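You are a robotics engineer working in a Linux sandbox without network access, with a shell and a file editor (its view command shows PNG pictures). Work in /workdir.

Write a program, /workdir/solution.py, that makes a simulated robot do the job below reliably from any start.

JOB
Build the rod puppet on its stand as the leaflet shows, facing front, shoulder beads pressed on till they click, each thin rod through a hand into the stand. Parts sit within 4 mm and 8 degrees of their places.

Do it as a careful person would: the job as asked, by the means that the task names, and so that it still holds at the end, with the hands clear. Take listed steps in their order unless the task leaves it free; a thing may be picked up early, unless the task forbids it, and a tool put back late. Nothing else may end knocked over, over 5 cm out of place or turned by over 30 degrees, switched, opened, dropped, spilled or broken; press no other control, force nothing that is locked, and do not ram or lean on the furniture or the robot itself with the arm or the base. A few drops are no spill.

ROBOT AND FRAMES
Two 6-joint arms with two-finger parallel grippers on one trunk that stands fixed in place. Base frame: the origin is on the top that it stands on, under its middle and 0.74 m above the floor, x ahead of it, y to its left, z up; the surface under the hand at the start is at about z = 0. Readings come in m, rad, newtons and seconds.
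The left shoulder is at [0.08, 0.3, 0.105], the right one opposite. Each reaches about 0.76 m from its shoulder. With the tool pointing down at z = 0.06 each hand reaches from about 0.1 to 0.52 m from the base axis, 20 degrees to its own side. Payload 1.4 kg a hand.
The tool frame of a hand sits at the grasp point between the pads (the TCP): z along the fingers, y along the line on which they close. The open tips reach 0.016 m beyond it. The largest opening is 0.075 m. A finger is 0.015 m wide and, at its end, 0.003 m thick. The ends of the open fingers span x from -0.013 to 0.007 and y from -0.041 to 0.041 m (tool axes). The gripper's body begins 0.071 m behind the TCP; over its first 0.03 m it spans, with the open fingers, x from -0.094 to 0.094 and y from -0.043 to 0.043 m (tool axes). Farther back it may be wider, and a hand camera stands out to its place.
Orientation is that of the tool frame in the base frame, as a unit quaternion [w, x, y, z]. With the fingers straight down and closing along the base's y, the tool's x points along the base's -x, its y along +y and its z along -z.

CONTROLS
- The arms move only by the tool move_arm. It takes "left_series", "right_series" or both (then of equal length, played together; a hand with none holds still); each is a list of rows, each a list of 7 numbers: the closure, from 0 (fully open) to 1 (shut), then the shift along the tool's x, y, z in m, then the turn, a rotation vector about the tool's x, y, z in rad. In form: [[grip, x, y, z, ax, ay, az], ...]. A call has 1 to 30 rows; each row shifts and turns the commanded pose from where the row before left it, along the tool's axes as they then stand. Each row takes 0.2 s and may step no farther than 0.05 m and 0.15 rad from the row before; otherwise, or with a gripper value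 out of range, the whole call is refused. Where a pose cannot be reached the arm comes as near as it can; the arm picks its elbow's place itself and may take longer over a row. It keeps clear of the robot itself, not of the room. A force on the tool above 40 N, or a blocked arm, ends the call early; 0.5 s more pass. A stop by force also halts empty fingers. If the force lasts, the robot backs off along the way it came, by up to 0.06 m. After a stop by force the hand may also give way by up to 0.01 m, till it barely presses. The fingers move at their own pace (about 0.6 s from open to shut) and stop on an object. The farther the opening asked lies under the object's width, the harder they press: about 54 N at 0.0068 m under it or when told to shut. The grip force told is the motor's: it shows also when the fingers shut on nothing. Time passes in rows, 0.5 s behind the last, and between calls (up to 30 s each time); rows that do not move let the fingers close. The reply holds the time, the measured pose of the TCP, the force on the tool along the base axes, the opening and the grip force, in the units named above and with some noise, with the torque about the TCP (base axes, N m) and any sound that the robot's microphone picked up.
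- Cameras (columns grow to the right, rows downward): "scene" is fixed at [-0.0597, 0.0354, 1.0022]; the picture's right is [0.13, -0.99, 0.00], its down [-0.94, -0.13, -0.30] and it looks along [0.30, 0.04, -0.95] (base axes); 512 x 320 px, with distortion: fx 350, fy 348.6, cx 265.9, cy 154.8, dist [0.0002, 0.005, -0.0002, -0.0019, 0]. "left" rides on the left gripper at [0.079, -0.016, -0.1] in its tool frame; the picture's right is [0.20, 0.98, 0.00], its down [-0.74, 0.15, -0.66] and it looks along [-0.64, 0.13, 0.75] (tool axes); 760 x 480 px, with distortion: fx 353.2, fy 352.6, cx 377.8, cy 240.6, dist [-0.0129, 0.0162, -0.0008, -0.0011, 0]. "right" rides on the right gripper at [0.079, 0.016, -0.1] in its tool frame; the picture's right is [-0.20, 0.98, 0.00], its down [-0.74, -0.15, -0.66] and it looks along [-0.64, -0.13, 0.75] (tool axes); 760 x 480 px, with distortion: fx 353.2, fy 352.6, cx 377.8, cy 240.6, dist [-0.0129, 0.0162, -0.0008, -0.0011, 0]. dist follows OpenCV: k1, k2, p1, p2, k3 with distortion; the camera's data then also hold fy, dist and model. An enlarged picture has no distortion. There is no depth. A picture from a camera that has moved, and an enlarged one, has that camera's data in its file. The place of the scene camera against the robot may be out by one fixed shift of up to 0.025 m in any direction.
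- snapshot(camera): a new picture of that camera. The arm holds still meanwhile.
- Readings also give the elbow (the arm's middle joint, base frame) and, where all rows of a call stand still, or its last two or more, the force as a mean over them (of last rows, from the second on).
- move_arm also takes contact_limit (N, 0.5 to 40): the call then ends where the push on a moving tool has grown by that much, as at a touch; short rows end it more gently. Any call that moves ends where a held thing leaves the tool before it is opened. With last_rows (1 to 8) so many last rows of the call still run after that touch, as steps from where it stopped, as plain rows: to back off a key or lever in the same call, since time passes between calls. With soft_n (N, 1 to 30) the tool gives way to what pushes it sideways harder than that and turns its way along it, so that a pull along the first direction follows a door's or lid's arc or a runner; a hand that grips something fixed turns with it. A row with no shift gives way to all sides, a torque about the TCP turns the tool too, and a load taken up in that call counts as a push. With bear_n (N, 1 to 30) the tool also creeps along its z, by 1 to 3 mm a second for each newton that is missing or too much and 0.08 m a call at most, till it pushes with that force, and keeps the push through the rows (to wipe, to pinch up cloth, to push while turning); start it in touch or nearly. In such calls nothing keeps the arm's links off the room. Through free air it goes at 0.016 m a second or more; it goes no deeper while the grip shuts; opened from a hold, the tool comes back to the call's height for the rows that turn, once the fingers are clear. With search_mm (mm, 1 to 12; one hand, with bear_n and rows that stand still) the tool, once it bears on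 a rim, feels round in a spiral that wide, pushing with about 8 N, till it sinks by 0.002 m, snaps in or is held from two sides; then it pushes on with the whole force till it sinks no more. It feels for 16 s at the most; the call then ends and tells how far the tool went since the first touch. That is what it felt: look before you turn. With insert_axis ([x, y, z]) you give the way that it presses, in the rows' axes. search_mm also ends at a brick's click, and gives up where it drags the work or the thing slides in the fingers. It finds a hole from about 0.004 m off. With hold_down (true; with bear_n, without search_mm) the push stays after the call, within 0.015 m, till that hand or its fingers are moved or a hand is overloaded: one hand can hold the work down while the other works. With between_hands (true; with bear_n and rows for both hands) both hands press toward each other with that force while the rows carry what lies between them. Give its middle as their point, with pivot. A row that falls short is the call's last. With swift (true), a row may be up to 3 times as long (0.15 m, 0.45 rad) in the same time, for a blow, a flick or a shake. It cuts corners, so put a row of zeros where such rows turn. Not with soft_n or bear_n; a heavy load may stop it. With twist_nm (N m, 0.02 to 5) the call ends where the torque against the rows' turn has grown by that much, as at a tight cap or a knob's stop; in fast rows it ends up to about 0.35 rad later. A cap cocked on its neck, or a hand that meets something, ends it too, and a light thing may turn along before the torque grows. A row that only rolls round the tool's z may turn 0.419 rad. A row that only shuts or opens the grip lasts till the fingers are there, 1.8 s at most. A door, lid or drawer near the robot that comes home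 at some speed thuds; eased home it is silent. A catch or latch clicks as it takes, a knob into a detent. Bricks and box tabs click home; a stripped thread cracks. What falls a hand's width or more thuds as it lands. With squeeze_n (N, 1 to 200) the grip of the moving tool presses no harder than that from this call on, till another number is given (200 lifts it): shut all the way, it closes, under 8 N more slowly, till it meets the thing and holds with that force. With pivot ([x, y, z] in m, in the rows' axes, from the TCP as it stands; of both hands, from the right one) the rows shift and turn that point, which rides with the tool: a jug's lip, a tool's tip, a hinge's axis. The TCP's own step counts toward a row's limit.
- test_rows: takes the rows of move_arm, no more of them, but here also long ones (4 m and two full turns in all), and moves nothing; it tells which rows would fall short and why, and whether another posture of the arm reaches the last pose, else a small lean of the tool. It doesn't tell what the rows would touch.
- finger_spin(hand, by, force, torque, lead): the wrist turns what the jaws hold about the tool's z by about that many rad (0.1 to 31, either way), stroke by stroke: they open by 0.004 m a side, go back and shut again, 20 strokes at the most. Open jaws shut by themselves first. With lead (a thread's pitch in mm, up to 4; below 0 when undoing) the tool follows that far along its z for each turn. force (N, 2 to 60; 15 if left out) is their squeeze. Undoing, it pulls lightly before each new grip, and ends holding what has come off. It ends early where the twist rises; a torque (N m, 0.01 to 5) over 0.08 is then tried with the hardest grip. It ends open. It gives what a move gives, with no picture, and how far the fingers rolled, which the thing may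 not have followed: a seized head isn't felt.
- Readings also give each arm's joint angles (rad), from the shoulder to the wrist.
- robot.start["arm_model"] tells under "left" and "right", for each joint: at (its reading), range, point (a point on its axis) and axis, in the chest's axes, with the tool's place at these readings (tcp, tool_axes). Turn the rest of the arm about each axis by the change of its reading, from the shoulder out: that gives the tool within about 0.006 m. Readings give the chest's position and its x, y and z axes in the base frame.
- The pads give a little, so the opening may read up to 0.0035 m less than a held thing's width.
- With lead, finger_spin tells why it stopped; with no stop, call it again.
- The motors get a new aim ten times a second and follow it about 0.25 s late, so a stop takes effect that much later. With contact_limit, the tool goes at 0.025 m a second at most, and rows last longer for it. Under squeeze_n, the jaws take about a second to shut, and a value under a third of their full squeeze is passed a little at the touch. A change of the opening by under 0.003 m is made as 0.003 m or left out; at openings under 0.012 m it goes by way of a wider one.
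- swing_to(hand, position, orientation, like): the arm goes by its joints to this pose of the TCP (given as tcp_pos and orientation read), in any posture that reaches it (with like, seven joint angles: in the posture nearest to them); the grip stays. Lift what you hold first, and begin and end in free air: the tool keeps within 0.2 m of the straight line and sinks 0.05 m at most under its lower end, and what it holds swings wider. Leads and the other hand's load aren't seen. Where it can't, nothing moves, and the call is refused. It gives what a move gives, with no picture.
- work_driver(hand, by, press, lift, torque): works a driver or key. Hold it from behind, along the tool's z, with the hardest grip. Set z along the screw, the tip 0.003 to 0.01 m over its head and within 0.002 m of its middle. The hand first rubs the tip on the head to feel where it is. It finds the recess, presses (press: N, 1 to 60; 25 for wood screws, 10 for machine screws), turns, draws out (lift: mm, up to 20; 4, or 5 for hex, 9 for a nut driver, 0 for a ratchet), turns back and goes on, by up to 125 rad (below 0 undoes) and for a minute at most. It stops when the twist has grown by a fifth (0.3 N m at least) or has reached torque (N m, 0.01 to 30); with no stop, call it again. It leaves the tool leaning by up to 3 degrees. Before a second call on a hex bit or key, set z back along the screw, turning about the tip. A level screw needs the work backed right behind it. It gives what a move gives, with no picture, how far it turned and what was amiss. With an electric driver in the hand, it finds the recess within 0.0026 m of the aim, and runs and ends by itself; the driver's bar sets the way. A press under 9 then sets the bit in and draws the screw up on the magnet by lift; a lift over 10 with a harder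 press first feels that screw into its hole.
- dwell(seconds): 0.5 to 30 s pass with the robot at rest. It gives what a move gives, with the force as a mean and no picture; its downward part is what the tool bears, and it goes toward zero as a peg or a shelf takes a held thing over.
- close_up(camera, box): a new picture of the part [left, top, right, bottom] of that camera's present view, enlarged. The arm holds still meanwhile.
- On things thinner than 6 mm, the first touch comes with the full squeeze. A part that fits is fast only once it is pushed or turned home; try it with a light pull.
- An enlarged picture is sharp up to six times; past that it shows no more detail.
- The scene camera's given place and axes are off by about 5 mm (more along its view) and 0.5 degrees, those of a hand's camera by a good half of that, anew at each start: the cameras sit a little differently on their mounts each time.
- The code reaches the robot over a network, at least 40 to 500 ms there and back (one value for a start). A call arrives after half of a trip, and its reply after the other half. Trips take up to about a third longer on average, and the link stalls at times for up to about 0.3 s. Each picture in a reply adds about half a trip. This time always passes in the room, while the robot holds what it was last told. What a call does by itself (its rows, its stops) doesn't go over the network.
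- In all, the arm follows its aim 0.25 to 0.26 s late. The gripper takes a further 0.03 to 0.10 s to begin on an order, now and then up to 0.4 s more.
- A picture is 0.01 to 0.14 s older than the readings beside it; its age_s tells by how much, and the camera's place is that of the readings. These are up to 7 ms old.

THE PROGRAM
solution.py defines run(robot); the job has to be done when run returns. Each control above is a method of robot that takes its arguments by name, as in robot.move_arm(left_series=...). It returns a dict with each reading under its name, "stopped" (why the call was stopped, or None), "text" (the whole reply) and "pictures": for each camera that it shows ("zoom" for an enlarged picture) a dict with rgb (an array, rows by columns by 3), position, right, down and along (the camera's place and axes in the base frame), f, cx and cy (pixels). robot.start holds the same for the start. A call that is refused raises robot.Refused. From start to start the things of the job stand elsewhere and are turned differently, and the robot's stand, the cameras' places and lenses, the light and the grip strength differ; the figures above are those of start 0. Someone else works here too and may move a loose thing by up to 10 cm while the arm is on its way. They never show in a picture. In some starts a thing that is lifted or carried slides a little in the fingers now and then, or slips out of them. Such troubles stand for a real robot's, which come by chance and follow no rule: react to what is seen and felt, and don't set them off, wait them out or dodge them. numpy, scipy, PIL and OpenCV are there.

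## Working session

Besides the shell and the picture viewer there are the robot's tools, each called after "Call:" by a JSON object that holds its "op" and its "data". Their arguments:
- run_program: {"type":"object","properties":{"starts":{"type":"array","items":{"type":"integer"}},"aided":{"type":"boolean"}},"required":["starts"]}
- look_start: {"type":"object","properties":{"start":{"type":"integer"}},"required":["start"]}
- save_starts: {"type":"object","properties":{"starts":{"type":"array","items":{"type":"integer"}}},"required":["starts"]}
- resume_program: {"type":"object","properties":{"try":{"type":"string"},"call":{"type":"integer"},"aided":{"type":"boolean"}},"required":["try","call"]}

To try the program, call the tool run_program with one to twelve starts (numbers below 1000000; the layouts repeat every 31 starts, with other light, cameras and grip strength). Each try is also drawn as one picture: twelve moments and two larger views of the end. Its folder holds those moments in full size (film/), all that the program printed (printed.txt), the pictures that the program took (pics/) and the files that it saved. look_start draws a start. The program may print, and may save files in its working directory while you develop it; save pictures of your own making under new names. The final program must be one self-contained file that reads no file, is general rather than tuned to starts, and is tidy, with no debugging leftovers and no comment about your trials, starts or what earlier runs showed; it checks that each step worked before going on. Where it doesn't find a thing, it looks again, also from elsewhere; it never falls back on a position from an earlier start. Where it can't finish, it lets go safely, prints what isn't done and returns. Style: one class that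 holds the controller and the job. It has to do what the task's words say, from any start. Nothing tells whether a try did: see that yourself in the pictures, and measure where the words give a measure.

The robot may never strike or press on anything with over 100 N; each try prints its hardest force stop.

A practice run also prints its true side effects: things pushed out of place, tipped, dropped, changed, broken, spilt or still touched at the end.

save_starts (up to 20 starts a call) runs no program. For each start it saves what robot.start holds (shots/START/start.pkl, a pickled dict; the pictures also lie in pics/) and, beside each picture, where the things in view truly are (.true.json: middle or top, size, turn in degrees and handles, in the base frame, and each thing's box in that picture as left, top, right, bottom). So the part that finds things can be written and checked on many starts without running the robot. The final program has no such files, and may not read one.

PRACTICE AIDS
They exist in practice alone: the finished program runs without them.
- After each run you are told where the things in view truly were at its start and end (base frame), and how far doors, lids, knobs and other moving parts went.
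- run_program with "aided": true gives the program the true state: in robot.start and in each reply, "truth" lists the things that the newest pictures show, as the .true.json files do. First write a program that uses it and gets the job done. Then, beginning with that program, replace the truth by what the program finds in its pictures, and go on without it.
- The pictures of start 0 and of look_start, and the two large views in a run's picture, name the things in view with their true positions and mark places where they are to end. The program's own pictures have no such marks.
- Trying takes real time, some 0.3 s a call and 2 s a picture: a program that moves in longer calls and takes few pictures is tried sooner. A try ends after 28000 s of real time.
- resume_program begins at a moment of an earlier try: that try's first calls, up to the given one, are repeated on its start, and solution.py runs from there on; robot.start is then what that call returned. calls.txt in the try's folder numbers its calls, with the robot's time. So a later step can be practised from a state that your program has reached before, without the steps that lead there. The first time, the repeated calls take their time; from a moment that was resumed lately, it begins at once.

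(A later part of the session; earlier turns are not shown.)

```bash
cd /workdir; cat src/e_finding.py src/h_choosing.py src/g_planning.py
```

```text
# ---------------------------------------------------------------- finding things on the table

TABLE_MIDDLE, TABLE_REACH = np.array([250, 0]), np.array([480, 740])


def level_map(views, grid, colour, height):
    """How much the views agree that a colour lies at this height over each place of the grid."""
    points = np.dstack([grid, np.full(grid.shape[:2], height)]).astype(np.float32)
    total, count = np.zeros(grid.shape[:2]), np.full(grid.shape[:2], 0.2)
    for view in views:
        pixels = project(view, points)
        shown = inside(view, pixels)
        if shown.any():
            window = ndimage.find_objects(shown.astype(int))[0]
            shown = shown[window] * sample(view.unhidden, pixels[window] / 8 - 0.44)
            total[window] += shown * likeness(view, pixels[window], colour)
            count[window] += shown
    return (total / count).astype(np.float32)


def likely_poses(kind, rest, views, middle, reach, count, cell=3):
    """Poses, about a middle, at which the colours seen from above suit a thing that rests in the given way."""
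    form = SHAPES[kind]
    grid = middle + np.stack(np.meshgrid(*(np.arange(-r, r, cell) for r in reach), indexing="ij"), -1)
    half = int((length(apply(rest, form.middle)[:2]) + form.radius + 20) / cell)
    eye = 1e4 * UP
    lines = unit(np.c_[np.indices((2 * half + 1,) * 2).reshape(2, -1).T * cell - half * cell, np.zeros((2 * half + 1) ** 2)] - eye)
    depth, colours, _ = (a.reshape(2 * half + 1, -1) for a in hit_things([thing_at(kind, rest)], eye, lines))
    layers = []
    for colour in set(colours.ravel()) - {NOTHING, BORE}:
        patch = (colours == colour).astype(np.float32)
        if patch.sum() > 0.05 * (colours != NOTHING).sum():
            ring = cv2.dilate(patch, cv2.getStructuringElement(cv2.MORPH_ELLIPSE, (11, 11))) - patch
            layers.append((level_map(views, grid, colour, eye[2] - np.median(depth[patch > 0])),
                           patch / patch.sum() - 0.7 * ring / ring.sum()))
    yaws = np.arange(0, 360, 360 if kind in ROUND and is_upright(rest) else 5)
    best, turn = np.full(grid.shape[:2], -np.inf), np.zeros(grid.shape[:2])
    for yaw in yaws:
        spin = cv2.getRotationMatrix2D((half, half), float(yaw), 1)
        score = sum(cv2.filter2D(level, -1, cv2.warpAffine(kernel, spin, kernel.shape)) for level, kernel in layers)
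        best, turn = np.maximum(score, best), np.where(score > best, np.radians(yaw), turn)
    peaks = np.argwhere((best == ndimage.maximum_filter(best, 7)) & (best > 0.1))
    peaks = sorted(map(tuple, peaks), key=lambda peak: -best[peak])[:count]
    return [upright(*grid[peak], turn[peak]) @ rest for peak in peaks]


@functools.cache
def ways_of_lying(kind):
    """The poses in which a thing may come to rest on its side; the steadiest come first."""
    points = line_points(SHAPES[kind], np.array([500.0, 0, 0]), 2)[0]
    planes, middle = ConvexHull(points).equations, points.mean(0)
    heights = -planes @ [*middle, 1]
    faces = np.array([planes[k] for k in np.argsort(heights)
                      if abs(planes[k, 2]) < 0.57 and (planes @ [*(middle + heights[k] * planes[k, :3]), 1]).max() < 0.1])
    downs = np.c_[length(faces[:, :2]), faces[:, 2]] if kind in ROUND else faces[:, :3]
    return [pose(swing(face[:3], -UP), -face[3] * UP) for k, face in enumerate(faces) if (downs[:k] @ downs[k] < 0.9).all()][:4]


def best_views(views, point, count):
    """The views that show a point largest."""
    def size(view):
        pixel = project(view, point)
        return inside(view, pixel, 12) * sample(view.unhidden, pixel[None, None] / 8)[0, 0] * view.f / length(point - view.pose[:3, 3])

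    return [view for view in sorted(views, key=size, reverse=True)[:count] if size(view) > 0]


def sliding_doubt(thing, slide, turn):
    """The doubt of a thing that rests on the table."""
    tip = 0.05 if is_upright(thing.pose) else 4
    return doubt_of((slide, slide, 0.2 + tip / 5), (tip, tip, turn), pose(thing.pose[:3, :3].T, thing.shape.middle))


def contents(holder, names):
    """The named parts, where their holder bears them."""
    return {name: thing_at(STEPS[name].kind, holder.pose @ shift(at), doubt_of(1, 2))
            for name, at in HOLDERS.get(holder.kind, {}).items() if name in names}


def try_pose(kind, frame, views, things, inside_it=()):
    """The thing fitted near a pose on the table, turned whichever way suits the views best, with its merit."""
    middle, lying, trials = apply(frame, SHAPES[kind].middle), not is_upright(frame), []
    views, pivot = best_views(views, middle, 5), shift(middle if lying else frame[:3, 3])
    turns = 2 if lying else 1 if kind in ROUND else 8 if kind in ("head", *POSTS) else 2
    for yaw in np.arange(turns) * 2 * np.pi / turns:
        thing = thing_at(kind, pivot @ upright(0, 0, yaw) @ invert(pivot) @ frame)
        prior = thing.pose, sliding_doubt(thing, 12 if kind in HOLDERS else 3, 15 if turns == 8 else 5)
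        thing.doubt = prior[1]
        trials.append((search(thing, views, things, rounds=5), thing, prior))
    trials = sorted(trials, key=lambda trial: -trial[0])[:2]
    for _, thing, prior in trials:
        thing.doubt = prior[1] / 4
        search(thing, views, things)
        refine([thing], views, things, [prior])
        parts = list(contents(thing, inside_it).values())
        fit(parts, views, [thing, *things])
        thing.merit = np.mean([t.support for t in [thing, *parts]]) * colour_match(thing, views, things + parts)
        thing.merit *= min(thing.shown / 60, 1)
    return max((thing for _, thing, _ in trials), key=lambda thing: thing.merit)


def chest_mark(torso, views, things):
    """Above zero where the views show the gold V on the side taken for the torso's front, below zero otherwise."""
    total = 0.0
    for view in views:
        eye = view.pose[:3, 3]
        facing = unit(eye - middle_of(torso)) @ torso.pose[:3, 0]
        points = apply(torso.pose, list(itertools.product([13.5 * np.sign(facing)], range(-8, 9, 2), range(18, 43, 2))))
        pixels = project(view, points)
        shown = inside(view, pixels) & (hit_things([torso, *things, *view.robot], eye, unit(points - eye))[2] == 0)
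        if abs(facing) > 0.35 and shown.mean() > 0.7 and view.f > 0.7 * length(eye - points[0]):
            redness = tones(view, pixels[None, shown])[0, :, 0]
            total += facing * np.clip((np.ptp(np.percentile(redness, [15, 92])) - 0.35) / 0.15, -1, 1)
    return total
# ---------------------------------------------------------------- choosing grips and viewpoints

def hold(at, width, closing=(0,), cost=0.0, tilt=60, firm=True):
    """A way to hold a thing: the pads' middle, the width there, and the lines of closing in degrees from its x.

    The hand had better not tilt by more than the given degrees. Only a firm hold will do for lifting."""
    return Record(at=np.array(at, float), width=width, closing=closing, cost=cost, tilt=tilt, firm=firm)


def arm_holds(side):
    return [hold((0, 0, 12.5), 15.5, (-15, 0, 15)), hold((0, 0, 13.5), 15.5, (-30, 30), 0.7),
            hold(HAND_RING * [1, side, 1] - 2 * UP, 13.5, (75, 90, 105), 2.5, firm=False)]


HOLDS = {
    "main rod": [hold((0, 0, z), 12) for z in (150, 164, 178)],
    "thin rod": [hold((0, 0, 120), 12)],
    "skirt": [hold((0, 0, z), 58 - 0.27 * z, cost=(z - 48) / 30) for z in (48, 58, 68)],
    "sash": [hold((0, 0, 11.5), 39)],
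    "torso": [hold((0, 0, 38), 29), hold((0, 0, 45), 64, (90,), 1)]
             + [hold((0, y, 45), 6, range(-60, 61, 15), 1.5) for y in (-29, 29)],
    "red arm": arm_holds(-1),
    "blue arm": arm_holds(1),
    "bead": [hold((0, 0, 13), 14, tilt=35)],
    "collar": [hold((0, 0, 11), 34)],
    "head": [hold((0, 0, 71.5), 10, range(0, 180, 15)), hold((0, 0, 57), 38.5, (0,), 1.5), hold((0, 0, 57), 43, (90,), 1.5)],
    "crown": [hold((0, 0, 11.5), 37)],
}
# How a hand may reach for a hold: its tilt in degrees, and how far it stays back. Lying parts need the last few.
REACHES = [(tilt, 0) for tilt in range(-72, 37, 6)] + [(tilt, 4.5) for tilt in (-72, -66, -60)]
SPINS = np.array([upright(0, 0, yaw) for yaw in np.radians(np.arange(0, 360, 10))])
HOVER = 18


def height_of(kind):
    return SHAPES[kind].rims[:, 2].max()


def foot_radius(kind):
    rims = SHAPES[kind].rims
    return rims[np.abs(rims[:, 2]) < 3, 6].max()


def approach_height(kind):
    return max(height_of(kind) - HOLDS[kind][0].at[2] + 30, 40)


def tool_holding(at, closing, tilt):
    """The tool's pose with its pads at a point; a tilt below zero puts the camera under the hand."""
    turn = rotation(UP * np.radians(closing + 90)) @ rotation([0, -np.radians(tilt), 0]) * [1, -1, -1]
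    return pose(turn, at) @ shift(-PAD)


def grip_table(rows):
    return np.rec.array(rows, dtype=[("tool", float, (4, 4)), ("width", float), ("cost", float)])


@functools.cache
def grips_of(kind, lifting=True):
    """The tool poses, in a thing's frame, with which a hand may hold it; the width and awkwardness of each."""
    rows = []
    for way in [way for way in HOLDS[kind] if way.firm or not lifting]:
        balls = np.concatenate([hand_balls(side, way.width + spare) for side, spare in zip(SIDES, (3, 12))])
        margins = balls[:, 3] + 0.08 * np.maximum(-balls[:, 2], 0)
        for closing, half, (tilt, back) in itertools.product(way.closing, [0] if kind in ROUND else [0, 180], REACHES):
            tool = tool_holding(way.at, closing + half, tilt) @ shift(-back * UP)
            if (gap_to_shape(SHAPES[kind], apply(tool, balls[:, :3])) - np.where(balls[:, 2] > -60, balls[:, 3], margins)).min() > 0.2:
                rows.append((tool, way.width, way.cost + back + (tilt / way.tilt) ** 2))
    return grip_table(rows)


def present_grips(arm):
    """The grip that a hand has on its load and, as it is not known to the millimetre, the same a little higher."""
    return grip_table([(shift(rise * UP) @ invert(arm.grip), arm.width, rise) for rise in (0, 1.5, 3)])


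def opening_for(width):
    """How far the fingers stand apart on their way to and from a grip of this width."""
    return np.minimum(width + np.where(width < 8, 12, 16), WIDEST)


def stroke_costs(arm, tools, openings, rise, things):
    """How awkward it is to move the tool straight up from each pose and back; infinite where that cannot be done."""
    joints = np.array([joints_for(arm, shift(height * UP) @ tools) for height in np.linspace(0, rise, 2 + int(rise / 45))])
    room = joint_room(joints).min(0)
    far = length(tools[:, :2, 3] - arm_base(arm.side)[:2])
    costs = np.where(room > 0.07 - 0.005 * arm.daring, 0.25 / np.clip(room, 0.03, 0.5) + (far / 450) ** 2, np.inf)
    for trouble in arm.shunned:
        costs += 4 * (np.abs(joints - trouble).max(2) < 0.25).any(0)
    sight = np.linspace(arm.mount[:3, 3], PAD, 8)[1:-2]
    demands = [(postures, (), 0.04, np.inf) for postures in joints] + [(joints[0], sight, 0.04, 4), (joints[0], sight, 0.12, 1.5)]
    for postures, load, flare, price in demands:
        left = np.flatnonzero(np.isfinite(costs))
        for some in np.array_split(left, len(left) // 300 + 1):
            costs[some] += np.where(arm_clearance(arm, postures[some], openings[some], things, 2, load, flare) > 0.7, 0, price)
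    return costs


def best_strokes(arm, kind, frames, grips, rise, things):
    """For a thing in each of some poses, held with each grip: the least cost, and its pose spun to give that."""
    spun = np.asarray(frames)[:, None] @ (SPINS if kind in ROUND else SPINS[:1])
    tools = spun[:, :, None] @ grips.tool
    level, costs = np.abs(tools[..., 2, 1]) < 0.12, np.full(tools.shape[:3], np.inf)
    costs[level] = stroke_costs(arm, tools[level], (opening_for(grips.width) * level)[level] - 0.8 * arm.daring, rise, things)
    return Record(costs=costs.min(1), poses=spun[np.arange(len(spun))[:, None], costs.argmin(1)])


def viewpoints(arm, point, things, steepness, chance, count=5000):
    """Postures, well clear of the things, in which an arm's camera faces a point. The nearest come first."""
    back = chance.normal(size=(count, 3))
    back[:, 2] = steepness * np.abs(back[:, 2])
    along, distance = -unit(back), np.sort(chance.uniform(140, 520, count))
    right = unit(np.cross(along, chance.normal(size=(count, 3))))
    cameras = np.tile(np.eye(4), (count, 1, 1))
    aside = rotation(chance.uniform((-0.36, -0.4, 0), (0, 0.4, 0), (count, 3)))
    cameras[:, :3, :3] = np.stack([right, np.cross(along, right), along], -1) @ aside
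    cameras[:, :3, 3] = point - along * distance[:, None]
    joints = joints_for(arm, cameras @ invert(arm.mount))
    joints = joints[joint_room(joints) > 0.12]
    return joints[arm_clearance(arm, joints, WIDEST, things, 46) > 45]


def edge_knowledge(thing, view, things, point, reach):
    """The inverse covariance of a thing's place, as its edges near a point would give it in a view."""
    edges = visible_edges(thing, view, [other for other in [*things, *view.robot] if other is not thing])
    normals = edges.normals[length(edges.points - point) < reach]
    floor = np.hypot(0.1, 0.4 * length(point - view.pose[:3, 3]) / view.f)
    return np.linalg.inv(np.linalg.inv(normals.T @ normals / 0.6 ** 2 + 1e-4 * np.eye(3)) + floor ** 2 * np.eye(3))


def vagueness(knowledge):
    """How uncertain the places of some things are against each other, in mm; their heights count less."""
    return np.sqrt(np.diag(np.linalg.inv(knowledge + np.eye(3) / 9).sum(0)) @ [1, 1, 0.2])
# ---------------------------------------------------------------- keeping clear

def beads_along(start, end, radius, count):
    return [(*place, radius) for place in np.linspace(start, end, count)]


# Balls (x, y, z, radius) that cover the links, in the frames that link_frames gives.
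LINK_BALLS = [np.array(balls) for balls in (
    beads_along((0, 0, -150), (0, 0, -50), 45, 3) + [(0, 0, 0, 55)],
    beads_along((-45, 0, -215), (-8, 0, -50), 48, 4) + [(0, 0, 0, 48)],
    [(-15, 0, -35, 45), (-25, 0, 0, 48)],
    [ball for y in (-35, -12, 12, 35) for ball in beads_along((-84, y, -78), (-6, y, -78), 18, 4)]
    + beads_along((-44, 0, -115), (-44, 0, -185), 36, 3) + [(-84, 0, -102, 20)] + beads_along((0, 0, -124), (64, 0, -118), 15, 4))]


def finger_balls():
    balls = []
    for z in (14, 10, 5, -1, -8, -16, -25, -35, -46, -58):
        least, thickness = (np.interp(-z, -FINGER[:, 0], column) for column in FINGER.T[1:])
        radius = thickness / 2
        balls += beads_along((least + radius, radius, z), (7.5 - radius, radius, z), radius, 4 if z > 0 else 6)
    return np.array(balls)


FINGER_BALLS = finger_balls()


def hand_balls(side, opening):
    finger = FINGER_BALLS + [0, opening / 2, 0, 0]
    return np.r_[finger, finger * [1, -1, 1, 1], LINK_BALLS[3], [(85, -17 * SIDES[side], -112, 20)]]


def thing_balls(thing):
    points = line_points(thing.shape, np.array([500.0, 0, 0]), 9)[0]
    return points[np.unique(points // 7, axis=0, return_index=True)[1]]


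@functools.lru_cache(64)
def hand_shape(side, opening):
    fingers = [block([(x, way * (opening / 2 + y), z) for z, least, thick in FINGER[first:last] for x in (least, 7.5)
                      for y in (0, thick)], GREY) for way in (-1, 1) for first, last in ((0, 3), (2, 4), (3, 6))]
    camera = -17 * SIDES[side]
    return shape(lathe([(29, -90, GREY), (29, -200, GREY), (0, -200)], (-44, 0, 0))
                 + limb((-16, 0, -125), (85, camera, -120), 9, 9, [(0, GREY)]),
                 [*fingers, box((-96, 7), (-48, 48), (-90, -61), GREY), box((-95, -72), (-20, 20), (-111, -90), GREY),
                  box((76, 100), (camera - 13, camera + 13), (-127, -109), GREY)])


LINK_SHAPES = [shape([cone for *at, radius in balls for cone in ball(at, radius - 4, GREY)]) for balls in LINK_BALLS[:3]]
TURRET = shape(lathe([(58, 0, GREY), (45, 20, GREY), (58, 110, GREY), (40, 160, GREY), (0, 160)]))
PLATES = shape([], [block([(60 + x * 35, 300 * side + y * half, z) for x in (-1, 1) for y in (-1, 1)
                           for half, z in ((101, 0), (101, 20), (35, 58))], GREY) for side in (-1, 1)])
MAST = shape(lathe([(52, 0, GREY), (52, 18, GREY), (30, 55, GREY), (25, 100, GREY), (0, 100)])
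             + limb((0, 0, 85), (-160, 0, 540), 20, 26, [(0, GREY)]), [box((-220, -60), (-70, 70), (560, 700), GREY)])
# Rounded boxes (frame, two corners, berth) about the robot's body, which an arm refuses to take its hand into.
BODY_ZONES = [*((shift(arm_base(side)), (-35, -105, -200), (35, 105, -50), 8) for side in SIDES),
              (np.eye(4), (-30, -8, -100), (11, 8, 33), 47), (np.eye(4), 0, 81 * UP, 38),
              (pose(rotation([0, -0.34, 0]), (34, 0, 0)), 0, 600 * UP, 25)]
UPPER_ARM_ZONES = [(-272 * UP, -220 * UP, 50), ((0, -33, -240), (0, 33, 0), 31)]


def arm_things(arm, joints, opening):
    """An arm as things that hide, or stand in the way of, others. The last is its hand."""
    frames = link_frames(arm.side, joints + arm.offsets)
    return [Record(shape=form, pose=arm.footing @ frame, berth=12)
            for form, frame in zip([*LINK_SHAPES, hand_shape(arm.side, round(opening))], frames)]


def clearance(centres, radii, things, enough):
    """For each row of balls, the least gap to the things and to the table, counted up to what is enough."""
    gaps = np.minimum((centres[..., 2] - radii).min(1), enough)
    for thing in things:
        sizes = radii + getattr(thing, "berth", 0)
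        squares = ((centres - apply(thing.pose, thing.shape.middle)) ** 2).sum(2)
        rows, columns = np.nonzero(squares < (thing.shape.radius + sizes + enough) ** 2)
        if len(rows):
            found = gap_to_shape(thing.shape, apply(invert(thing.pose), centres[rows, columns]))
            np.minimum.at(gaps, rows, found - sizes[columns])
    return gaps


def own_gap(side, joints, centres, radii):
    """For each posture, how far the hand's balls keep from the zones about the robot that it will not enter."""
    elbow, _, wrist, tool = link_frames(side, joints)
    gaps = length(wrist[:, :2, 3] - arm_base(side)[:2]) - 58
    for frame, low, high, berth in BODY_ZONES + [(elbow, *zone) for zone in UPPER_ARM_ZONES]:
        frames = invert(frame) @ tool
        middles = frames[:, :3] @ [-10, 0, -90, 1]
        near = length(middles - np.clip(middles, low, high)) < berth + 200
        local = apply_each(frames[near], np.broadcast_to(centres, (len(near), *centres.shape[1:]))[near])
        gaps[near] = np.minimum(gaps[near], (length(local - np.clip(local, low, high)) - radii).min(1) - berth)
    return gaps


def arm_clearance(arm, joints, opening, things, enough, load=(), flare=0.0):
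    """The least gap of an arm, and of its load's points (tool frame), in each posture.

    With a flare, the arm counts as thicker by that share of the distance from its fingertips."""
    hand = np.r_[hand_balls(arm.side, 0), np.c_[np.reshape(load, (-1, 3)), np.ones(len(load))]]
    finger = np.r_[np.repeat([1, -1], len(FINGER_BALLS)), np.zeros(len(hand) - 2 * len(FINGER_BALLS))]
    opened = hand[:, :3] + np.outer(opening, finger)[..., None] * [0, 0.5, 0]
    frames = arm.footing @ np.array(link_frames(arm.side, joints + arm.offsets))
    centres = np.concatenate(list(map(apply_each, frames, [*(balls[:, :3] for balls in LINK_BALLS[:3]), opened])), 1)
    radii = np.r_[np.concatenate(LINK_BALLS[:3])[:, 3] + 200 * flare,
                  hand[:, 3] + flare * np.maximum(length((hand[:, :3] - PAD)[:, ::2]) - 10, 0)]
    own = own_gap(arm.side, joints, opened, hand[:, 3]) + arm.daring - 110 * flare
    return np.minimum(clearance(centres, radii, things, enough), 1.5 * own)


JOINT_LEVER = np.array([400, 400, 350, 250, 200, 130])


def between(start, end, stride):
    """Postures from just after the start to the end, such that no point moves much more than a stride."""
    count = int(np.ceil(max(length((end - start) * JOINT_LEVER) / stride, 1)))
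    return np.linspace(start, end, count + 1)[1:]


def find_way(start, goal, gap_of, wanted):
    """Postures that lead from start to goal with a good gap to everything, or None."""
    ends = np.array([start, goal])
    end_gaps = gap_of(ends, wanted)

    def free_steps(a, b):
        path = between(a, b, 12)
        needed = (end_gaps - 3 + 0.12 * length((path[:, None] - ends) * JOINT_LEVER)).min(1)
        blocked = np.flatnonzero(gap_of(path, wanted) < np.minimum(needed, wanted - 3))
        return (path[:max(blocked[0] - 1, 0)], False) if len(blocked) else (path, True)

    def grow(tree, towards):
        branch = min(tree, key=lambda branch: length((branch[-1] - towards) * JOINT_LEVER))
        steps, arrived = free_steps(branch[-1], towards)
        if len(steps):
            tree.append([*branch, steps[-1]])
        return len(steps), arrived

    if free_steps(start, goal)[1]:
        return [goal]
    chance, trees, ways = np.random.default_rng(0), ([[start]], [[goal]]), []
    for turn in range(600):
        near = ends[turn % 2] + chance.random() ** 2 * (ends[1 - turn % 2] - ends[turn % 2])
        near = near + (chance.normal(size=6) * 70 - [0, 90, 30, 0, 0, 0]) / JOINT_LEVER * chance.uniform(0.3, 1 + turn / 200)
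        if grow(trees[turn % 2], np.clip(near, JOINT_LOW + 0.06, JOINT_HIGH - 0.06))[0]:
            if grow(trees[1 - turn % 2], trees[turn % 2][-1][-1])[1]:
                ways.append(trees[0][-1] + trees[1][-1][-2::-1])
        if len(ways) >= 3:
            break
    if not ways:
        return None
    way = min(ways, key=lambda way: length(np.diff(way, axis=0) * JOINT_LEVER).sum())
    short = [start]
    while len(way) > 1:
        way = way[next(k for k in range(len(way) - 1, 0, -1) if k == 1 or free_steps(way[0], way[k])[1]):]
        short.append(way[0])
    return short[1:]
```

```bash
cd /workdir; cat src/b_parts.py src/c_fitting.py; cat tools/replay.py tools/tplan3.py tools/stt.py
```

```text
# ---------------------------------------------------------------- the things of the job

# Each colour's shades: redness, blueness and brightness (see tones), then their deviations.
SHADES = {
    TABLE: [(0.01, 0.00, -0.07, 0.05, 0.05, 0.24)],
    WOOD: [(-0.16, -0.03, 0.53, 0.04, 0.04, 0.20), (-0.19, -0.12, 0.54, 0.05, 0.15, 0.20),
           (-0.09, -0.16, -0.02, 0.05, 0.10, 0.25), (-0.08, -0.32, -0.1, 0.05, 0.08, 0.25)],
    GOLD: [(0.08, -0.74, -0.19, 0.05, 0.08, 0.22), (-0.02, -0.59, 0.03, 0.05, 0.09, 0.19),
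           (-0.10, -0.51, 0.34, 0.04, 0.07, 0.20), (-0.16, -0.33, 0.65, 0.06, 0.11, 0.24)],
    RED: [(0.66, -0.09, -0.99, 0.10, 0.12, 0.28), (0.50, 0.10, -0.57, 0.11, 0.10, 0.22),
          (0.30, 0.25, 0.01, 0.11, 0.05, 0.22)],
    GREEN: [(-0.49, -0.21, -0.80, 0.11, 0.07, 0.19), (-0.71, -0.05, -0.05, 0.09, 0.09, 0.30)],
    BLUE: [(-0.23, 0.42, -0.74, 0.09, 0.11, 0.29), (-0.47, 0.58, -0.37, 0.07, 0.06, 0.38)],
    WHITE: [(-0.20, 0.08, 0.18, 0.05, 0.05, 0.28), (-0.26, 0.16, 0.69, 0.04, 0.05, 0.22)],
    BLACK: [(-0.09, 0.11, -1.08, 0.10, 0.09, 0.28)],
    BROWN: [(0.06, -0.08, -0.63, 0.04, 0.05, 0.24), (-0.03, 0.03, -0.27, 0.05, 0.06, 0.19),
            (0.12, -0.15, -1.15, 0.07, 0.10, 0.25)],
    BATIK: [(0.15, -0.22, -0.93, 0.04, 0.07, 0.18), (0.05, -0.08, -0.75, 0.06, 0.07, 0.18),
            (-0.21, 0.12, 0.12, 0.05, 0.05, 0.21), (-0.08, 0.02, -0.27, 0.04, 0.05, 0.18)],
    GREY: [(-0.29, 0.25, -0.15, 0.06, 0.08, 0.40), (-0.15, 0.10, -0.7, 0.07, 0.09, 0.30)],
    BORE: [(-0.12, 0.06, -1.20, 0.11, 0.30, 0.48), (-0.86, -0.18, -0.95, 0.06, 0.08, 0.35),
           (0.12, -0.05, -1.6, 0.08, 0.12, 0.30)],
}

# Each thing's origin is at the foot of its axis; z is up and x is its front.
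STAND_TOP = 26
SOCKET_FLOOR = 6
HAND_HOLES = {"red arm": (45.3, -40.5, STAND_TOP), "blue arm": (45.3, 40.5, STAND_TOP)}
ROD_HOLES = {"main rod": (-5, -75, SOCKET_FLOOR), "first thin rod": (-5, 0, SOCKET_FLOOR),
             "second thin rod": (-5, 70, SOCKET_FLOOR)}
POSTS = {arm: (-12, 40 * side, 72) for arm, side in (("red arm", -1), ("blue arm", 1))}
SHOULDERS = {arm: (0, 29 * side, 32) for arm, side in (("red arm", -1), ("blue arm", 1))}
HAND_RING = np.array([45.6, 10.1, -36.4])
PIN = [(3.0, 0, WOOD), (3.0, 19.7, WOOD), (2.0, 21.2, WOOD), (0, 21.5)]
SLEEVE = [(3.3, 0, GOLD), (7.7, 0, GOLD), (7.8, 11.6, GOLD), (6.8, 13.2, GOLD), (3.3, 13.2, BORE), (3.3, 0)]
BEAD = [(0, 0, RED), (5.5, 0, RED), (7.0, 2.1, RED), (7.2, 10.7, RED), (6.4, 11.9, GOLD), (3.2, 15, GOLD), (0, 15)]
TORSO = (lathe([(6.3, 0, GREEN), (11, 0, GREEN), (11, 50, GREEN), (6.3, 50, BORE), (6.3, 0)])
         + [c for side in (-1, 1) for c in
            lathe([(12.0, 0, GREEN), (11.9, 9.8, GREEN), (14.4, 30.1, GREEN), (14.3, 42.8, GREEN), (10.5, 49.9)], (0, 3.8 * side, 0))
            + disc(4, (0, 10.4 * side, 49.8), GREEN) + [c for x in (-5, 5) for c in disc(3.6, (x, 8.7 * side, 49.8), GREEN)]
            + limb((0, 16 * side, 26.9), (0, 26 * side, 27.1), 5.0, 5.5, [(0, GREEN)])
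            + lathe([(0, 21, GOLD), (4.6, 22.7, GOLD), (7.8, 28, GOLD), (7.7, 32, GOLD), (3.0, 32)], (0, 29 * side, 0))])


def puppet_arm(side, cuff):
    shoulder, elbow, hand = (0, 14.0 * side, 2.9), (-2.5, 17.1 * side, -36.0), HAND_RING * [1, side, 1] - 9.5 * UP
    return shape(lathe(SLEEVE)
                 + limb((0, 7 * side, 8.3), shoulder, 4.2, 5.7, [(0, WHITE)]) + ball(shoulder, 5.8, WHITE)
                 + limb(shoulder, elbow, 5.2, 4.0, [(0, WHITE), (13.9, cuff), (23.7, WHITE)]) + ball(elbow, 4.6, WHITE)
                 + limb(elbow, (40, 10.9 * side, -41.9), 4.4, 3.0, [(0, WHITE), (21.0, cuff), (37.5, WHITE)])
                 + lathe([(3.6, 0, WHITE), (5.9, 0, WHITE), (6.8, 1.6, WHITE), (6.8, 7.5, WHITE), (5.5, 9.8, WHITE),
                          (3.6, 9.4, WHITE), (3.6, 0)], hand)
                 + ball((52.8, 10.0 * side, -41.4), 4.3, WHITE))


SHAPES = {
    "stand": shape(
        disc(6.3, (0, 0, STAND_TOP), BORE) + [c for at in HAND_HOLES.values() for c in disc(3.0, at, BORE)],
        [box((-45, 68), (-70, 70), (0, STAND_TOP), BROWN),
         box((-11.5, 11.5), (70, 92), (0, 3), GREY), box((-11.5, 11.5), (-92, -70), (0, 3), GREY)]),
    "leaflet": shape([], [block([(x, y, z) for x, z in ((0, 0), (-186, 266), (-194, 266), (-194, 0)) for y in (-210, 210)], NOTHING)]),
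    "rod holder": shape([c for at, radius in zip(ROD_HOLES.values(), (6.3, 3, 3)) for c in disc(radius, at + 20 * UP, BORE)],
                        [box((-35, 35), (-110, 110), (0, 26), WOOD)]),
    "arm holder": shape(
        [c for x, y, z in POSTS.values() for c in lathe([(7.5, 15, WOOD), (7.5, z, WOOD), (2.4, z, WOOD), (2.4, 84, WOOD), (0, 84)], (x, y, 0))],
        [box((-30, 30), (-85, 85), (0, 15.1), WOOD)]),
    "main rod": shape(lathe([(0, 0, WOOD), (4.5, 0, WOOD), (6, 2.7, WOOD), (6, 187.3, WOOD), (4.5, 190, WOOD), (0, 190)])),
    "thin rod": shape(lathe([(0, 0, WOOD), (1.5, 0, WOOD), (2.5, 2, WOOD), (2.5, 110, BROWN), (6.0, 112.5, BROWN), (6.0, 124.2, BROWN),
                             (3.1, 128, BROWN), (0, 128)])),
    "skirt": shape(lathe([(6.3, 0, WOOD), (28.4, 0, BATIK), (23.3, 39, BATIK), (17.6, 78, WOOD), (6.3, 78, BORE), (6.3, 0)])),
    "sash": shape(lathe([(7.3, 0, RED), (18.0, 0, RED), (19.7, 1.6, RED), (19.9, 2.7, GOLD), (20, 4.3, RED),
                         (20, 9.7, GOLD), (19.9, 11.3, RED), (19.7, 12.4, RED), (18.0, 14, RED),
                         (7.3, 14, BORE), (6.4, 13, BORE), (6.4, 1, BORE), (7.3, 0)])),
    "torso": shape(TORSO + [c for at in SHOULDERS.values() for c in lathe(PIN, at)]),
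    "beaded torso": shape(TORSO + [c for at in SHOULDERS.values() for c in lathe(SLEEVE, at) + lathe(BEAD, at + 13.5 * UP)]),
    "red arm": puppet_arm(-1, RED),
    "blue arm": puppet_arm(1, BLUE),
    "bead": shape(lathe(BEAD)),
    "collar": shape(lathe([(6.3, 0, BLUE), (17.2, 0, BLUE), (17.0, 9.0, GOLD), (9.3, 12, GOLD), (6.3, 12, BORE), (6.3, 0)])),
    "head": shape(
        lathe([(0, 0, WHITE), (11.9, 0, WHITE), (10.7, 14.0, WHITE), (11, 20)])
        + lathe([(9.2, 14, WHITE), (14.3, 20, WHITE), (16.5, 28, WHITE), (17.0, 38, WHITE), (15.2, 51)], (3.3, 0, 0))
        + [c for side in (-1, 1) for c in
           lathe([(16.4, 47.7, GOLD), (19.4, 54, GOLD), (19.1, 58.9, GOLD), (0, 60.0)], (2.4 * side, 0, 0))]
        + lathe([(5.0, 59, WOOD), (5.0, 69.2, WOOD), (3.7, 72, WOOD), (0, 72)])
        + lathe([(7.1, 17, BLACK), (14.0, 24, BLACK), (17.7, 34, BLACK), (16.9, 44, BLACK), (15.7, 51)], (-7.6, 0, 0))
        + limb((17.8, 0, 42), (26.2, 0, 31.4), 1.9, 2.5, [(0, WHITE)]) + ball((26.6, 0, 31.0), 2.6, WHITE)
        + limb((-23.0, 0, 32.0), (-30.2, 0, 44.5), 6.5, 4.8, [(0, BLACK)]) + ball((-30.2, 0, 44.7), 4.7, BLACK)
        + limb((-29.6, 0, 44.6), (-24.8, 0, 53.4), 4.5, 2.6, [(0, BLACK)])
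        + [c for side in (-1, 1) for c in
           lathe([(0, 25.3, GOLD), (5.7, 31, GOLD), (6.9, 38, GOLD), (6.0, 45, GOLD), (0, 49.0)], (-3.3, 15.2 * side, 0))]),
    "crown": shape(lathe([(0, 0, GOLD), (18.1, 0, GOLD), (18.6, 12.2, GOLD), (15.5, 16.0, RED),
                          (16.2, 22.1, RED), (14.6, 24.5, GOLD), (8.9, 32.1, GOLD), (4.1, 36.0, GOLD), (5.7, 38.0, GOLD), (2.0, 42, GOLD), (0, 42)])),
}
ROUND = {"main rod", "thin rod", "skirt", "sash", "bead", "collar", "crown"}

# The walls, and the back of the table with its tins, as seen from the stand, which is screwed to the table.
SURROUNDINGS = [box((-500, -395), (-1500, 700), (0, 1500), NOTHING), box((-500, 1000), (595, 700), (0, 1500), NOTHING),
                box((-400, -240), (260, 600), (0, 56), NOTHING)]
LEAFLET_FOOT = (-187, -3, 0)
WORK_LOW, WORK_HIGH = np.array([-320, -580]), np.array([400, 580])


def seated(kind, parent, seat, depth, above=None):
    return Record(kind=kind, parent=parent, seat=np.array(seat, float), depth=depth, above=above or parent)


# The parts in the leaflet's order: what each goes on, where it sits on that, how deep it slides to get there,
# and which part it then lies just above.
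STEPS = {
    "main rod": seated("main rod", "stand", (0, 0, SOCKET_FLOOR), 20),
    "skirt": seated("skirt", "main rod", (0, 0, 20), 170, "stand"),
    "sash": seated("sash", "main rod", (0, 0, 98), 92, "skirt"),
    "torso": seated("torso", "main rod", (0, 0, 112), 78, "sash"),
    "red arm": seated("red arm", "torso", SHOULDERS["red arm"], 21.5),
    "blue arm": seated("blue arm", "torso", SHOULDERS["blue arm"], 21.5),
    "first bead": seated("bead", "torso", SHOULDERS["red arm"] + 13.5 * UP, 8, "red arm"),
    "second bead": seated("bead", "torso", SHOULDERS["blue arm"] + 13.5 * UP, 8, "blue arm"),
    "collar": seated("collar", "main rod", (0, 0, 162), 28, "torso"),
    "head": seated("head", "main rod", (0, 0, 174), 16, "collar"),
    "crown": seated("crown", "head", (0, 0, 60), 12),
    "first thin rod": seated("thin rod", "stand", HAND_HOLES["red arm"] - 20 * UP, 20, "red arm"),
    "second thin rod": seated("thin rod", "stand", HAND_HOLES["blue arm"] - 20 * UP, 20, "blue arm"),
}
HOLDERS = {"rod holder": ROD_HOLES, "arm holder": POSTS}
HOLDER_OF = {name: holder for holder, parts in HOLDERS.items() for name in parts}


def thing_at(kind, frame, doubt=None):
    return Record(kind=kind, shape=SHAPES[kind], pose=frame, doubt=doubt, support=0.0, shown=0)
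# ---------------------------------------------------------------- fitting things to pictures

TONE_LOW, TONE_STEP, TONE_COUNT = np.array([-1.6, -1.2, -2.4]), np.array([0.05, 0.04, 0.1]), np.array([60, 60, 40])
TABLE_LEVELS, SHEEN_LEVELS = np.array([128, 65, 88]), np.array([92, 84, 88])


def tones(view, pixels):
    """Redness, blueness and brightness at the pixels, as logarithms relative to the table's colour."""
    levels = np.log(sample(view.rgb, pixels) + np.float32(8)) - view.balance
    levels[..., [0, 2]] -= levels[..., [1]]
    return levels[..., [0, 2, 1]]


def likeness_table(lights):
    """For every colour, how well each tone suits it, from 0 to 1. The last row, for NOTHING, is all ones.

    Lights: the ways in which the colours may be seen, each as a share of the full light, a sheen and a weight."""
    cells = TONE_LOW + (np.indices(TONE_COUNT).reshape(3, -1).T + 0.5) * TONE_STEP
    table = np.zeros((len(SHADES) + 1, len(cells)), np.float32)
    for (colour, shades), (light, sheen, weight) in itertools.product(SHADES.items(), lights):
        for shade in np.array(shades):
            levels = np.exp(shade[2] + np.array([shade[0], shade[1], 0])) * TABLE_LEVELS
            middle = np.log(((levels - 8) * light + 8 + sheen * SHEEN_LEVELS) / TABLE_LEVELS)
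            middle[:2] -= middle[2]
            squares = (((cells - middle) / (shade[3:] + 0.03 * (1 - light))) ** 2).sum(1)
            table[colour] = np.maximum(table[colour], weight * np.exp(-0.25 * np.maximum(squares - 4, 0)))
    table[NOTHING] = 1
    return table


LIKENESS = likeness_table([(1, 0, 1)])
LIKENESS_IN_SHADOW = likeness_table([(1, 0, 1), (0.55, 0, 0.86), (0.3, 0, 0.74), (0.6, 0.2, 0.7), (0.6, 0.6, 0.5)])


def tone_cells(tone):
    cell = np.clip((tone - TONE_LOW) / TONE_STEP, 0, TONE_COUNT - 1).astype(int)
    return (cell[..., 0] * TONE_COUNT[1] + cell[..., 1]) * TONE_COUNT[2] + cell[..., 2]


def edge_scores(view, edges, pixels, reach):
    """From 0 to 1, how much the picture looks like these edges when they are laid at these pixels."""
    sides = [tones(view, pixels + sign * edges.across * reach) for sign in (-1, 1)]
    cells = [tone_cells(side) for side in sides]
    contrast = (sides[0] - sides[1]) ** 2 @ np.array([2.0, 2.0, 1.0])
    score = contrast / (contrast + 0.012)
    for k in (0, 1):
        known = 0.1 + 0.9 * LIKENESS_IN_SHADOW[edges.colours[k], cells[k]]
        score *= np.where(edges.colours[k] == NOTHING, 1 - 0.5 * LIKENESS[edges.colours[1 - k], cells[k]], known)
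    return score


def expected_edges(thing, view, things, most):
    """A thing's visible edges with their pixels and with how these move as the thing moves."""
    edges = visible_edges(thing, view, [t for t in [*things, *view.robot] if t is not thing])
    if len(edges.points) < 6:
        return None
    chosen = np.unique(np.linspace(0, len(edges.points) - 1, most).astype(int))
    points, normals = edges.points[chosen], edges.normals[chosen]
    axes = thing.pose[:3, :3].T
    moves = np.concatenate([np.broadcast_to(axes[:, None], (3, *points.shape)),
                            np.cross(axes[:, None], points - thing.pose[:3, 3])])
    pixels = project(view, points)
    along = unit(project(view, points + 0.01 * unit(np.cross(normals, points - view.pose[:3, 3]))) - pixels)
    across = along[:, ::-1] * [1, -1]
    scale = ((project(view, points + 0.01 * normals) - pixels) * across).sum(1) / 0.01
    return Record(points=points, normals=normals, colours=edges.colours[:, chosen], pixels=pixels, moves=moves,
                  across=across * np.sign(scale)[:, None], scale=np.abs(scale),
                  flow=(project(view, points + 1e-4 * moves) - pixels) / 1e-4)


def search(thing, views, things, rounds=4, tries=250):
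    """Moves a thing, within its doubt, to where its edges suit the views best. Gives the score there."""
    shown = [(view, edges) for view in views if (edges := expected_edges(thing, view, things, 70))]
    if not shown:
        return 0.0
    chance = np.random.default_rng(0)
    root = np.linalg.cholesky(thing.doubt)
    best, spread, score = np.zeros(6), 1.3 * np.eye(6), 0.0
    for _ in range(rounds):
        guesses = best + chance.normal(size=(tries, 6)) @ spread.T * np.linspace(0, 1.2, tries)[:, None] ** 0.5
        scores = -0.002 * (guesses ** 2).sum(1)
        for view, edges in shown:
            blur = np.sqrt(np.mean(np.tensordot((root @ spread).T, edges.flow, 1) ** 2) * 6)
            reach = np.maximum(np.clip(0.5 * blur, 0.5 * edges.scale, thing.shape.radius / 14 * edges.scale), 1.8)
            pixels = edges.pixels + np.tensordot(guesses @ root.T, edges.flow, 1)
            scores += edge_scores(view, edges, pixels, reach[:, None]).sum(1) / sum(len(e.points) for _, e in shown)
        elite = guesses[np.argsort(-scores)[:tries // 14]]
        best, score = elite[0], scores.max()
        spread = np.linalg.cholesky(0.35 * np.cov(elite.T) + 0.05 * spread @ spread.T)
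    thing.pose = thing.pose @ from_step(root @ best)
    return score


def measure_edges(view, edges, reach):
    """How far each edge truly lies from where it is expected (mm), and how clear it is."""
    span = np.maximum(reach * edges.scale, 1.5)
    offsets = np.linspace(-1.3, 1.3, 23)[:, None] * span
    pixels = edges.pixels + offsets[..., None] * edges.across
    stride = np.maximum(0.12 * span, 1)[:, None] * edges.across
    slope = length(sum(sample(view.rgb, pixels + aside + stride).astype(float) - sample(view.rgb, pixels + aside - stride)
                       for aside in np.multiply.outer([-1.5, 0, 1.5], edges.across[:, ::-1] * [1, -1])))
    before, here, after = slope[:-2], slope[1:-1], slope[2:]
    clear = edge_scores(view, edges, pixels[1:-1], np.maximum(0.6 * edges.scale, 2)[:, None])
    clear *= (here >= before) & (here > after)
    peak = np.argmax(clear * np.sqrt(here) * np.exp(-0.5 * (offsets[1:-1] / span) ** 2), 0), np.arange(len(span))
    between = (after[peak] - before[peak]) / np.maximum(2 * (2 * here[peak] - before[peak] - after[peak]), 1e-6)
    found = offsets[1:-1][peak] + np.clip(between, -0.5, 0.5) * (offsets[1] - offsets[0])
    faint = np.clip(0.14 * length(sample(view.rgb, edges.pixels[None])[0].astype(float)), 9, 20)
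    return found / edges.scale, clear[peak] * np.minimum(here[peak] / faint, 1)


def refine(movers, views, things, priors):
    """Fits several things to the edges in several views at once, allowing for a small error of each view.

    Sets each thing's pose, doubt and support (how much of its outline the pictures bear out)."""
    count = 6 * len(movers)
    size = count + len(views) * (3 + len(movers))
    errors = np.zeros(size - count)
    for reach in (1.8, 1.0, 0.6):
        rows, gaps, weights, noises, tally = [], [], [], [], np.zeros((len(movers), 2))
        for (v, view), (m, thing) in itertools.product(enumerate(views), enumerate(movers)):
            edges = expected_edges(thing, view, things, 260)
            if not edges:
                continue
            row, first = np.zeros((len(edges.points), size)), count + v * (3 + len(movers))
            row[:, 6 * m:6 * m + 6] = (edges.moves * edges.normals).sum(2).T
            row[:, first:first + 3] = edges.normals * view.error
            outward = ((edges.points - edges.points.mean(0)) * edges.normals).sum(1)
            noise = np.hypot(0.15, 0.25 / edges.scale)
            row[:, first + 3 + m] = 0.6 * noise * outward / (np.abs(outward).mean() + 0.1)
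            known = row[:, count:] @ errors
            edges.pixels = edges.pixels + (known * edges.scale)[:, None] * edges.across
            gap, clear = measure_edges(view, edges, reach)
            tally[m] += clear.sum(), len(clear)
            rows.append(row), gaps.append(gap + known), noises.append(noise)
            weights.append(clear ** 2 * min(1, 50 / len(clear)) / noise ** 2)
        for thing, (borne, expected) in zip(movers, tally):
            thing.support, thing.shown = borne / max(expected, 12), int(expected)
        if not rows:
            return
        rows, gaps, weights, noises = map(np.concatenate, (rows, gaps, weights, noises))
        belief, start, step = np.eye(size), np.zeros(size), np.r_[np.zeros(count), errors]
        for m, (thing, (prior, doubt)) in enumerate(zip(movers, priors)):
            belief[6 * m:6 * m + 6, 6 * m:6 * m + 6] = np.linalg.inv(doubt)
            start[6 * m:6 * m + 6] = to_step(invert(thing.pose) @ prior)
        for width in np.geomspace(4 * reach, 1.3, 6):
            weighted = rows.T * weights / (1 + ((gaps - rows @ step) / (width * noises)) ** 2 / 2) ** 2
            doubt = np.linalg.inv(belief + weighted @ rows)
            step = doubt @ (belief @ start + weighted @ gaps)
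        errors = step[count:]
        for m, thing in enumerate(movers):
            thing.pose = thing.pose @ from_step(step[6 * m:6 * m + 6])
            thing.doubt = doubt[6 * m:6 * m + 6, 6 * m:6 * m + 6]


def fit(movers, views, things):
    priors = [(thing.pose, thing.doubt) for thing in movers]
    for thing in movers:
        search(thing, views, things, 5, 600)
    refine(movers, views, things, priors)


def align(view, known, things):
    """Shifts a view sideways until some things of known pose suit it."""
    shown = [edges for thing in known if (edges := expected_edges(thing, view, things, 80))]
    best, count = np.zeros(3), sum(len(edges.points) for edges in shown) + 10
    for stride, steps in ((0.9, 17), (0.25, 6)):
        shifts = best + stride * np.array(list(itertools.product(range(-steps, steps + 1), repeat=2))) @ view.pose[:3, :2].T
        scores = -0.016 * length(shifts)
        for edges in shown:
            reach = np.maximum(0.8 * stride * edges.scale, 1.8)[:, None]
            scores += edge_scores(view, edges, project(view, edges.points + shifts[:, None]), reach).sum(1) / count
        best = shifts[scores.argmax()]
    view.pose = shift(-best) @ view.pose


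def surface_tones(thing, view, things):
    """The colours that a view should show at some points of a thing, and the cells of the tones that it has there."""
    points = apply(thing.pose, line_points(thing.shape, np.array([500.0, 0, 0]), 5)[0])
    points = points[::len(points) // 150 + 1]
    points = points + 2 * unit(middle_of(thing) - points)
    pixels, eye = project(view, points), view.pose[:3, 3]
    _, colours, index = hit_things([thing, *things, *view.robot], eye, unit(points - eye))
    shown = (index == 0) & inside(view, pixels)
    return colours[shown], tone_cells(tones(view, pixels[None]))[0, shown]


def colour_match(thing, views, things):
    """From 0 to 1, how well the views show a thing's colours where it should be."""
    matches = [LIKENESS_IN_SHADOW[surface_tones(thing, view, things)] for view in views]
    return np.concatenate([np.zeros(3), *matches]).mean()


def bare_share(thing, view, things):
    """From 0 to 1, how much bare table a view shows where a thing should be."""
    colours, cells = surface_tones(thing, view, things)
    return np.sum(LIKENESS[TABLE, cells] > LIKENESS_IN_SHADOW[colours, cells] + 0.1) / (len(cells) + 10)


def middle_of(thing):
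    return apply(thing.pose, thing.shape.middle)


def doubt_of(shifts, turns, about=np.eye(4)):
    """Covariance of a thing's pose from deviations in mm and degrees along the axes of a frame fixed to it."""
    turn, lever = about[:3, :3], np.cross(np.eye(3), about[:3, 3])
    carry = np.block([[turn, lever @ turn], [np.zeros((3, 3)), turn]])
    return carry @ np.diag(np.r_[np.broadcast_to(shifts, 3), np.radians(np.broadcast_to(turns, 3))] ** 2) @ carry.T
"the state and views at the first take_stock after a loss, rebuilt offline"
from stt import *
import glob,json,re
def picture(f):
    d=json.load(open(f[:-4]+'.json'));d['rgb']=cv2.imread(f)[...,::-1].copy();return d
def after_loss(run,name,nth=0):
    R='/workdir/runs/'+run;b=state(run+'/state_a_'+name.replace(' ','_'));L=open(R+'/log.txt').read().split('\n')
    c=[int(l.split()[0]) for l in L if 'find '+name in l and int(l.split()[0])>70][nth]
    calls=[l.split() for l in open(R+'/calls.txt')];n=sum(1 for x in calls if x and x[0].isdigit() and int(x[0])>c and x[-1] in('snapshot','close_up'))
    F=sorted(glob.glob(R+'/pics/*.png'),key=lambda f:int(f.split('/')[-1].split('_')[0]));F=F[:len(F)-n]
    k=max(i for i,f in enumerate(F) if f.endswith('scene.png'));Q=F[k:]
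    p=[p for p in plays(run) if p['call']<=c][-1]
    for a in b.arms: a.joints=p['q'] if a.side==p['side'] else p['other'];a.tool=tool_at(a,a.joints)
    def serve(camera,box=None):
        f=Q.pop(0);return {'pictures':{f[:-4].split('_')[-1]:picture(f)}}
    b.robot=Record(snapshot=serve,close_up=serve);Q.pop(0)
    views=[b.enlarge(b.scene,np.array([100,100]),3) for _ in range(len(Q)-2)]+[b.snapshot(a) for a in b.arms]
    p=[p for p in plays(run) if p['call']<=c and p['held']]
    arm=b.arms[p[-1]['side']=='right'];old=b.things[name]
    if p[-1]['held']==old.kind and c-p[-1]['call']<30: old.pose=tool_at(arm,p[-1]['q']);b.lifted.add(name);b.stored.discard(name)
    T=[t for cc,_,TT in pickle.load(open(R+'/truths.pkl','rb')) if c-20<cc<=c for t in TT if name.split()[-1] in t['name'] and 'holder' not in t['name']]
    T={tuple(apply(b.body[0].pose,1000*np.array(t['centre'])).round(-1).tolist()) for t in T}
    return b,views,old,T
CASES=[('024_start0','skirt'),('024_start1','torso'),('024_start1','collar'),('024_start2','main rod'),('024_start3','red arm'),('024_start4','skirt'),('024_start5','main rod'),('024_start5','skirt'),('024_start5','second thin rod')]
if __name__=='__main__':
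    ims=[]
    for r,n in CASES:
        b,V,old,T=after_loss(r,n);t=min(T,key=lambda t:length(t[:2]-old.pose[:2,3]));print(r,n,old.pose[:3,3].round(),t,len(V))
        w=best_views(V,np.array(t),5);print('  ',[v.camera for v in w]);w=w or [v for v in V if inside(v,project(v,t))]
        p=project(w[0],t);ims.append(cv2.warpAffine(w[0].rgb,np.array([[1.2,0,150-1.2*p[0]],[0,1.2,150-1.2*p[1]]]),(300,300)))
    mont('/workdir/tmp/m.jpg',ims,5)
"plan all steps offline from the first saved state of runs"
from stt import *
def show(p): return ' %s%d/%d:%.0f'%(p.arm.side[0],round(tilt(p.grip.tool)),p.grip.width,p.cost)
def turn(b,p):
    t=b.things[p.turn.name];o=' turn-%s%d'%(p.turn.name[:3],np.degrees(p.turn.heading-yaw_of(t.pose)))
    if p.turn.name in b.built: b.note_heading(p.turn.name,p.turn.heading)
    else: t.pose=p.turn.path[-1]
    return o
def settle(b,n):
    o='';t=b.things[n]
    while t.kind not in ROUND and abs(yaw_of(invert(t.pose)@b.seat_of(n)))>.01: p=b.plan_turn(n);o+=show(p)+turn(b,p)
    return o
for r in sys.argv[1:]:
    b=state(r+'/state_a_main_rod');o='';t0=time.time()
    for a in b.arms: a.joints=FOLDED+[0.7*SIDES[a.side],0,0,0,0,0]
    for n in STEPS:
        t=b.things[n];o+=' | '+n[:4]
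        try:
            if n=='collar': o+=settle(b,'torso')
            for _ in range(3):
                p=b.plan(n);o+=show(p)
                if p.turn: o+=turn(b,p);continue
                if p.spot is None:
                    f=b.fitting_strokes(p.arm,n,grip_table([tuple(p.grip)]));d=f.drops[0];o+=' drop%d'%d if d else '';t.pose=turned_to(b.seat_of(n),f.yaws[0]);break
                t.pose=p.spot
            b.built.append(n);b.stored.discard(n);o+=settle(b,n)
        except Setback as e: o+=' FAIL'
        t.pose=b.seat_of(n)
    print(r,'%.0fs'%(time.time()-t0),'|'.join(x for x in o.split('|')[1:] if len(x.split())>2 or 'FAIL' in x or float(x.split(':')[-1].split()[0])>8),flush=True)
from ga import *
def state(f):
    d,_=pickle.load(open('/workdir/runs/'+f+'.pkl','rb'));b=PuppetBuilder.__new__(PuppetBuilder);vars(b).update(d)
    for t in b.things.values(): t.shape=SHAPES[t.kind]
    for a in b.arms: a.daring=getattr(a,"daring",0);a.attempts=0;b.lifted=set()
    fixup(b);return b
def fixup(b):
    l,r=(a.turret.pose[:3,3] for a in b.arms);P=pose(swing((0,1,0),l-r),(l+r)/2)@shift((-60,0,0))
    n=len(getattr(b,'body',[0]));b.body=[Record(shape=f,pose=P) for f in(MAST,PLATES)];b.room=b.body+b.room[n:]
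def tilt(T): return np.degrees(np.arcsin(T[2,0]))
def plays(r): return pickle.load(open('/workdir/runs/'+r+'/plays.pkl','rb'))
np.set_printoptions(precision=2,suppress=True,linewidth=170)
```

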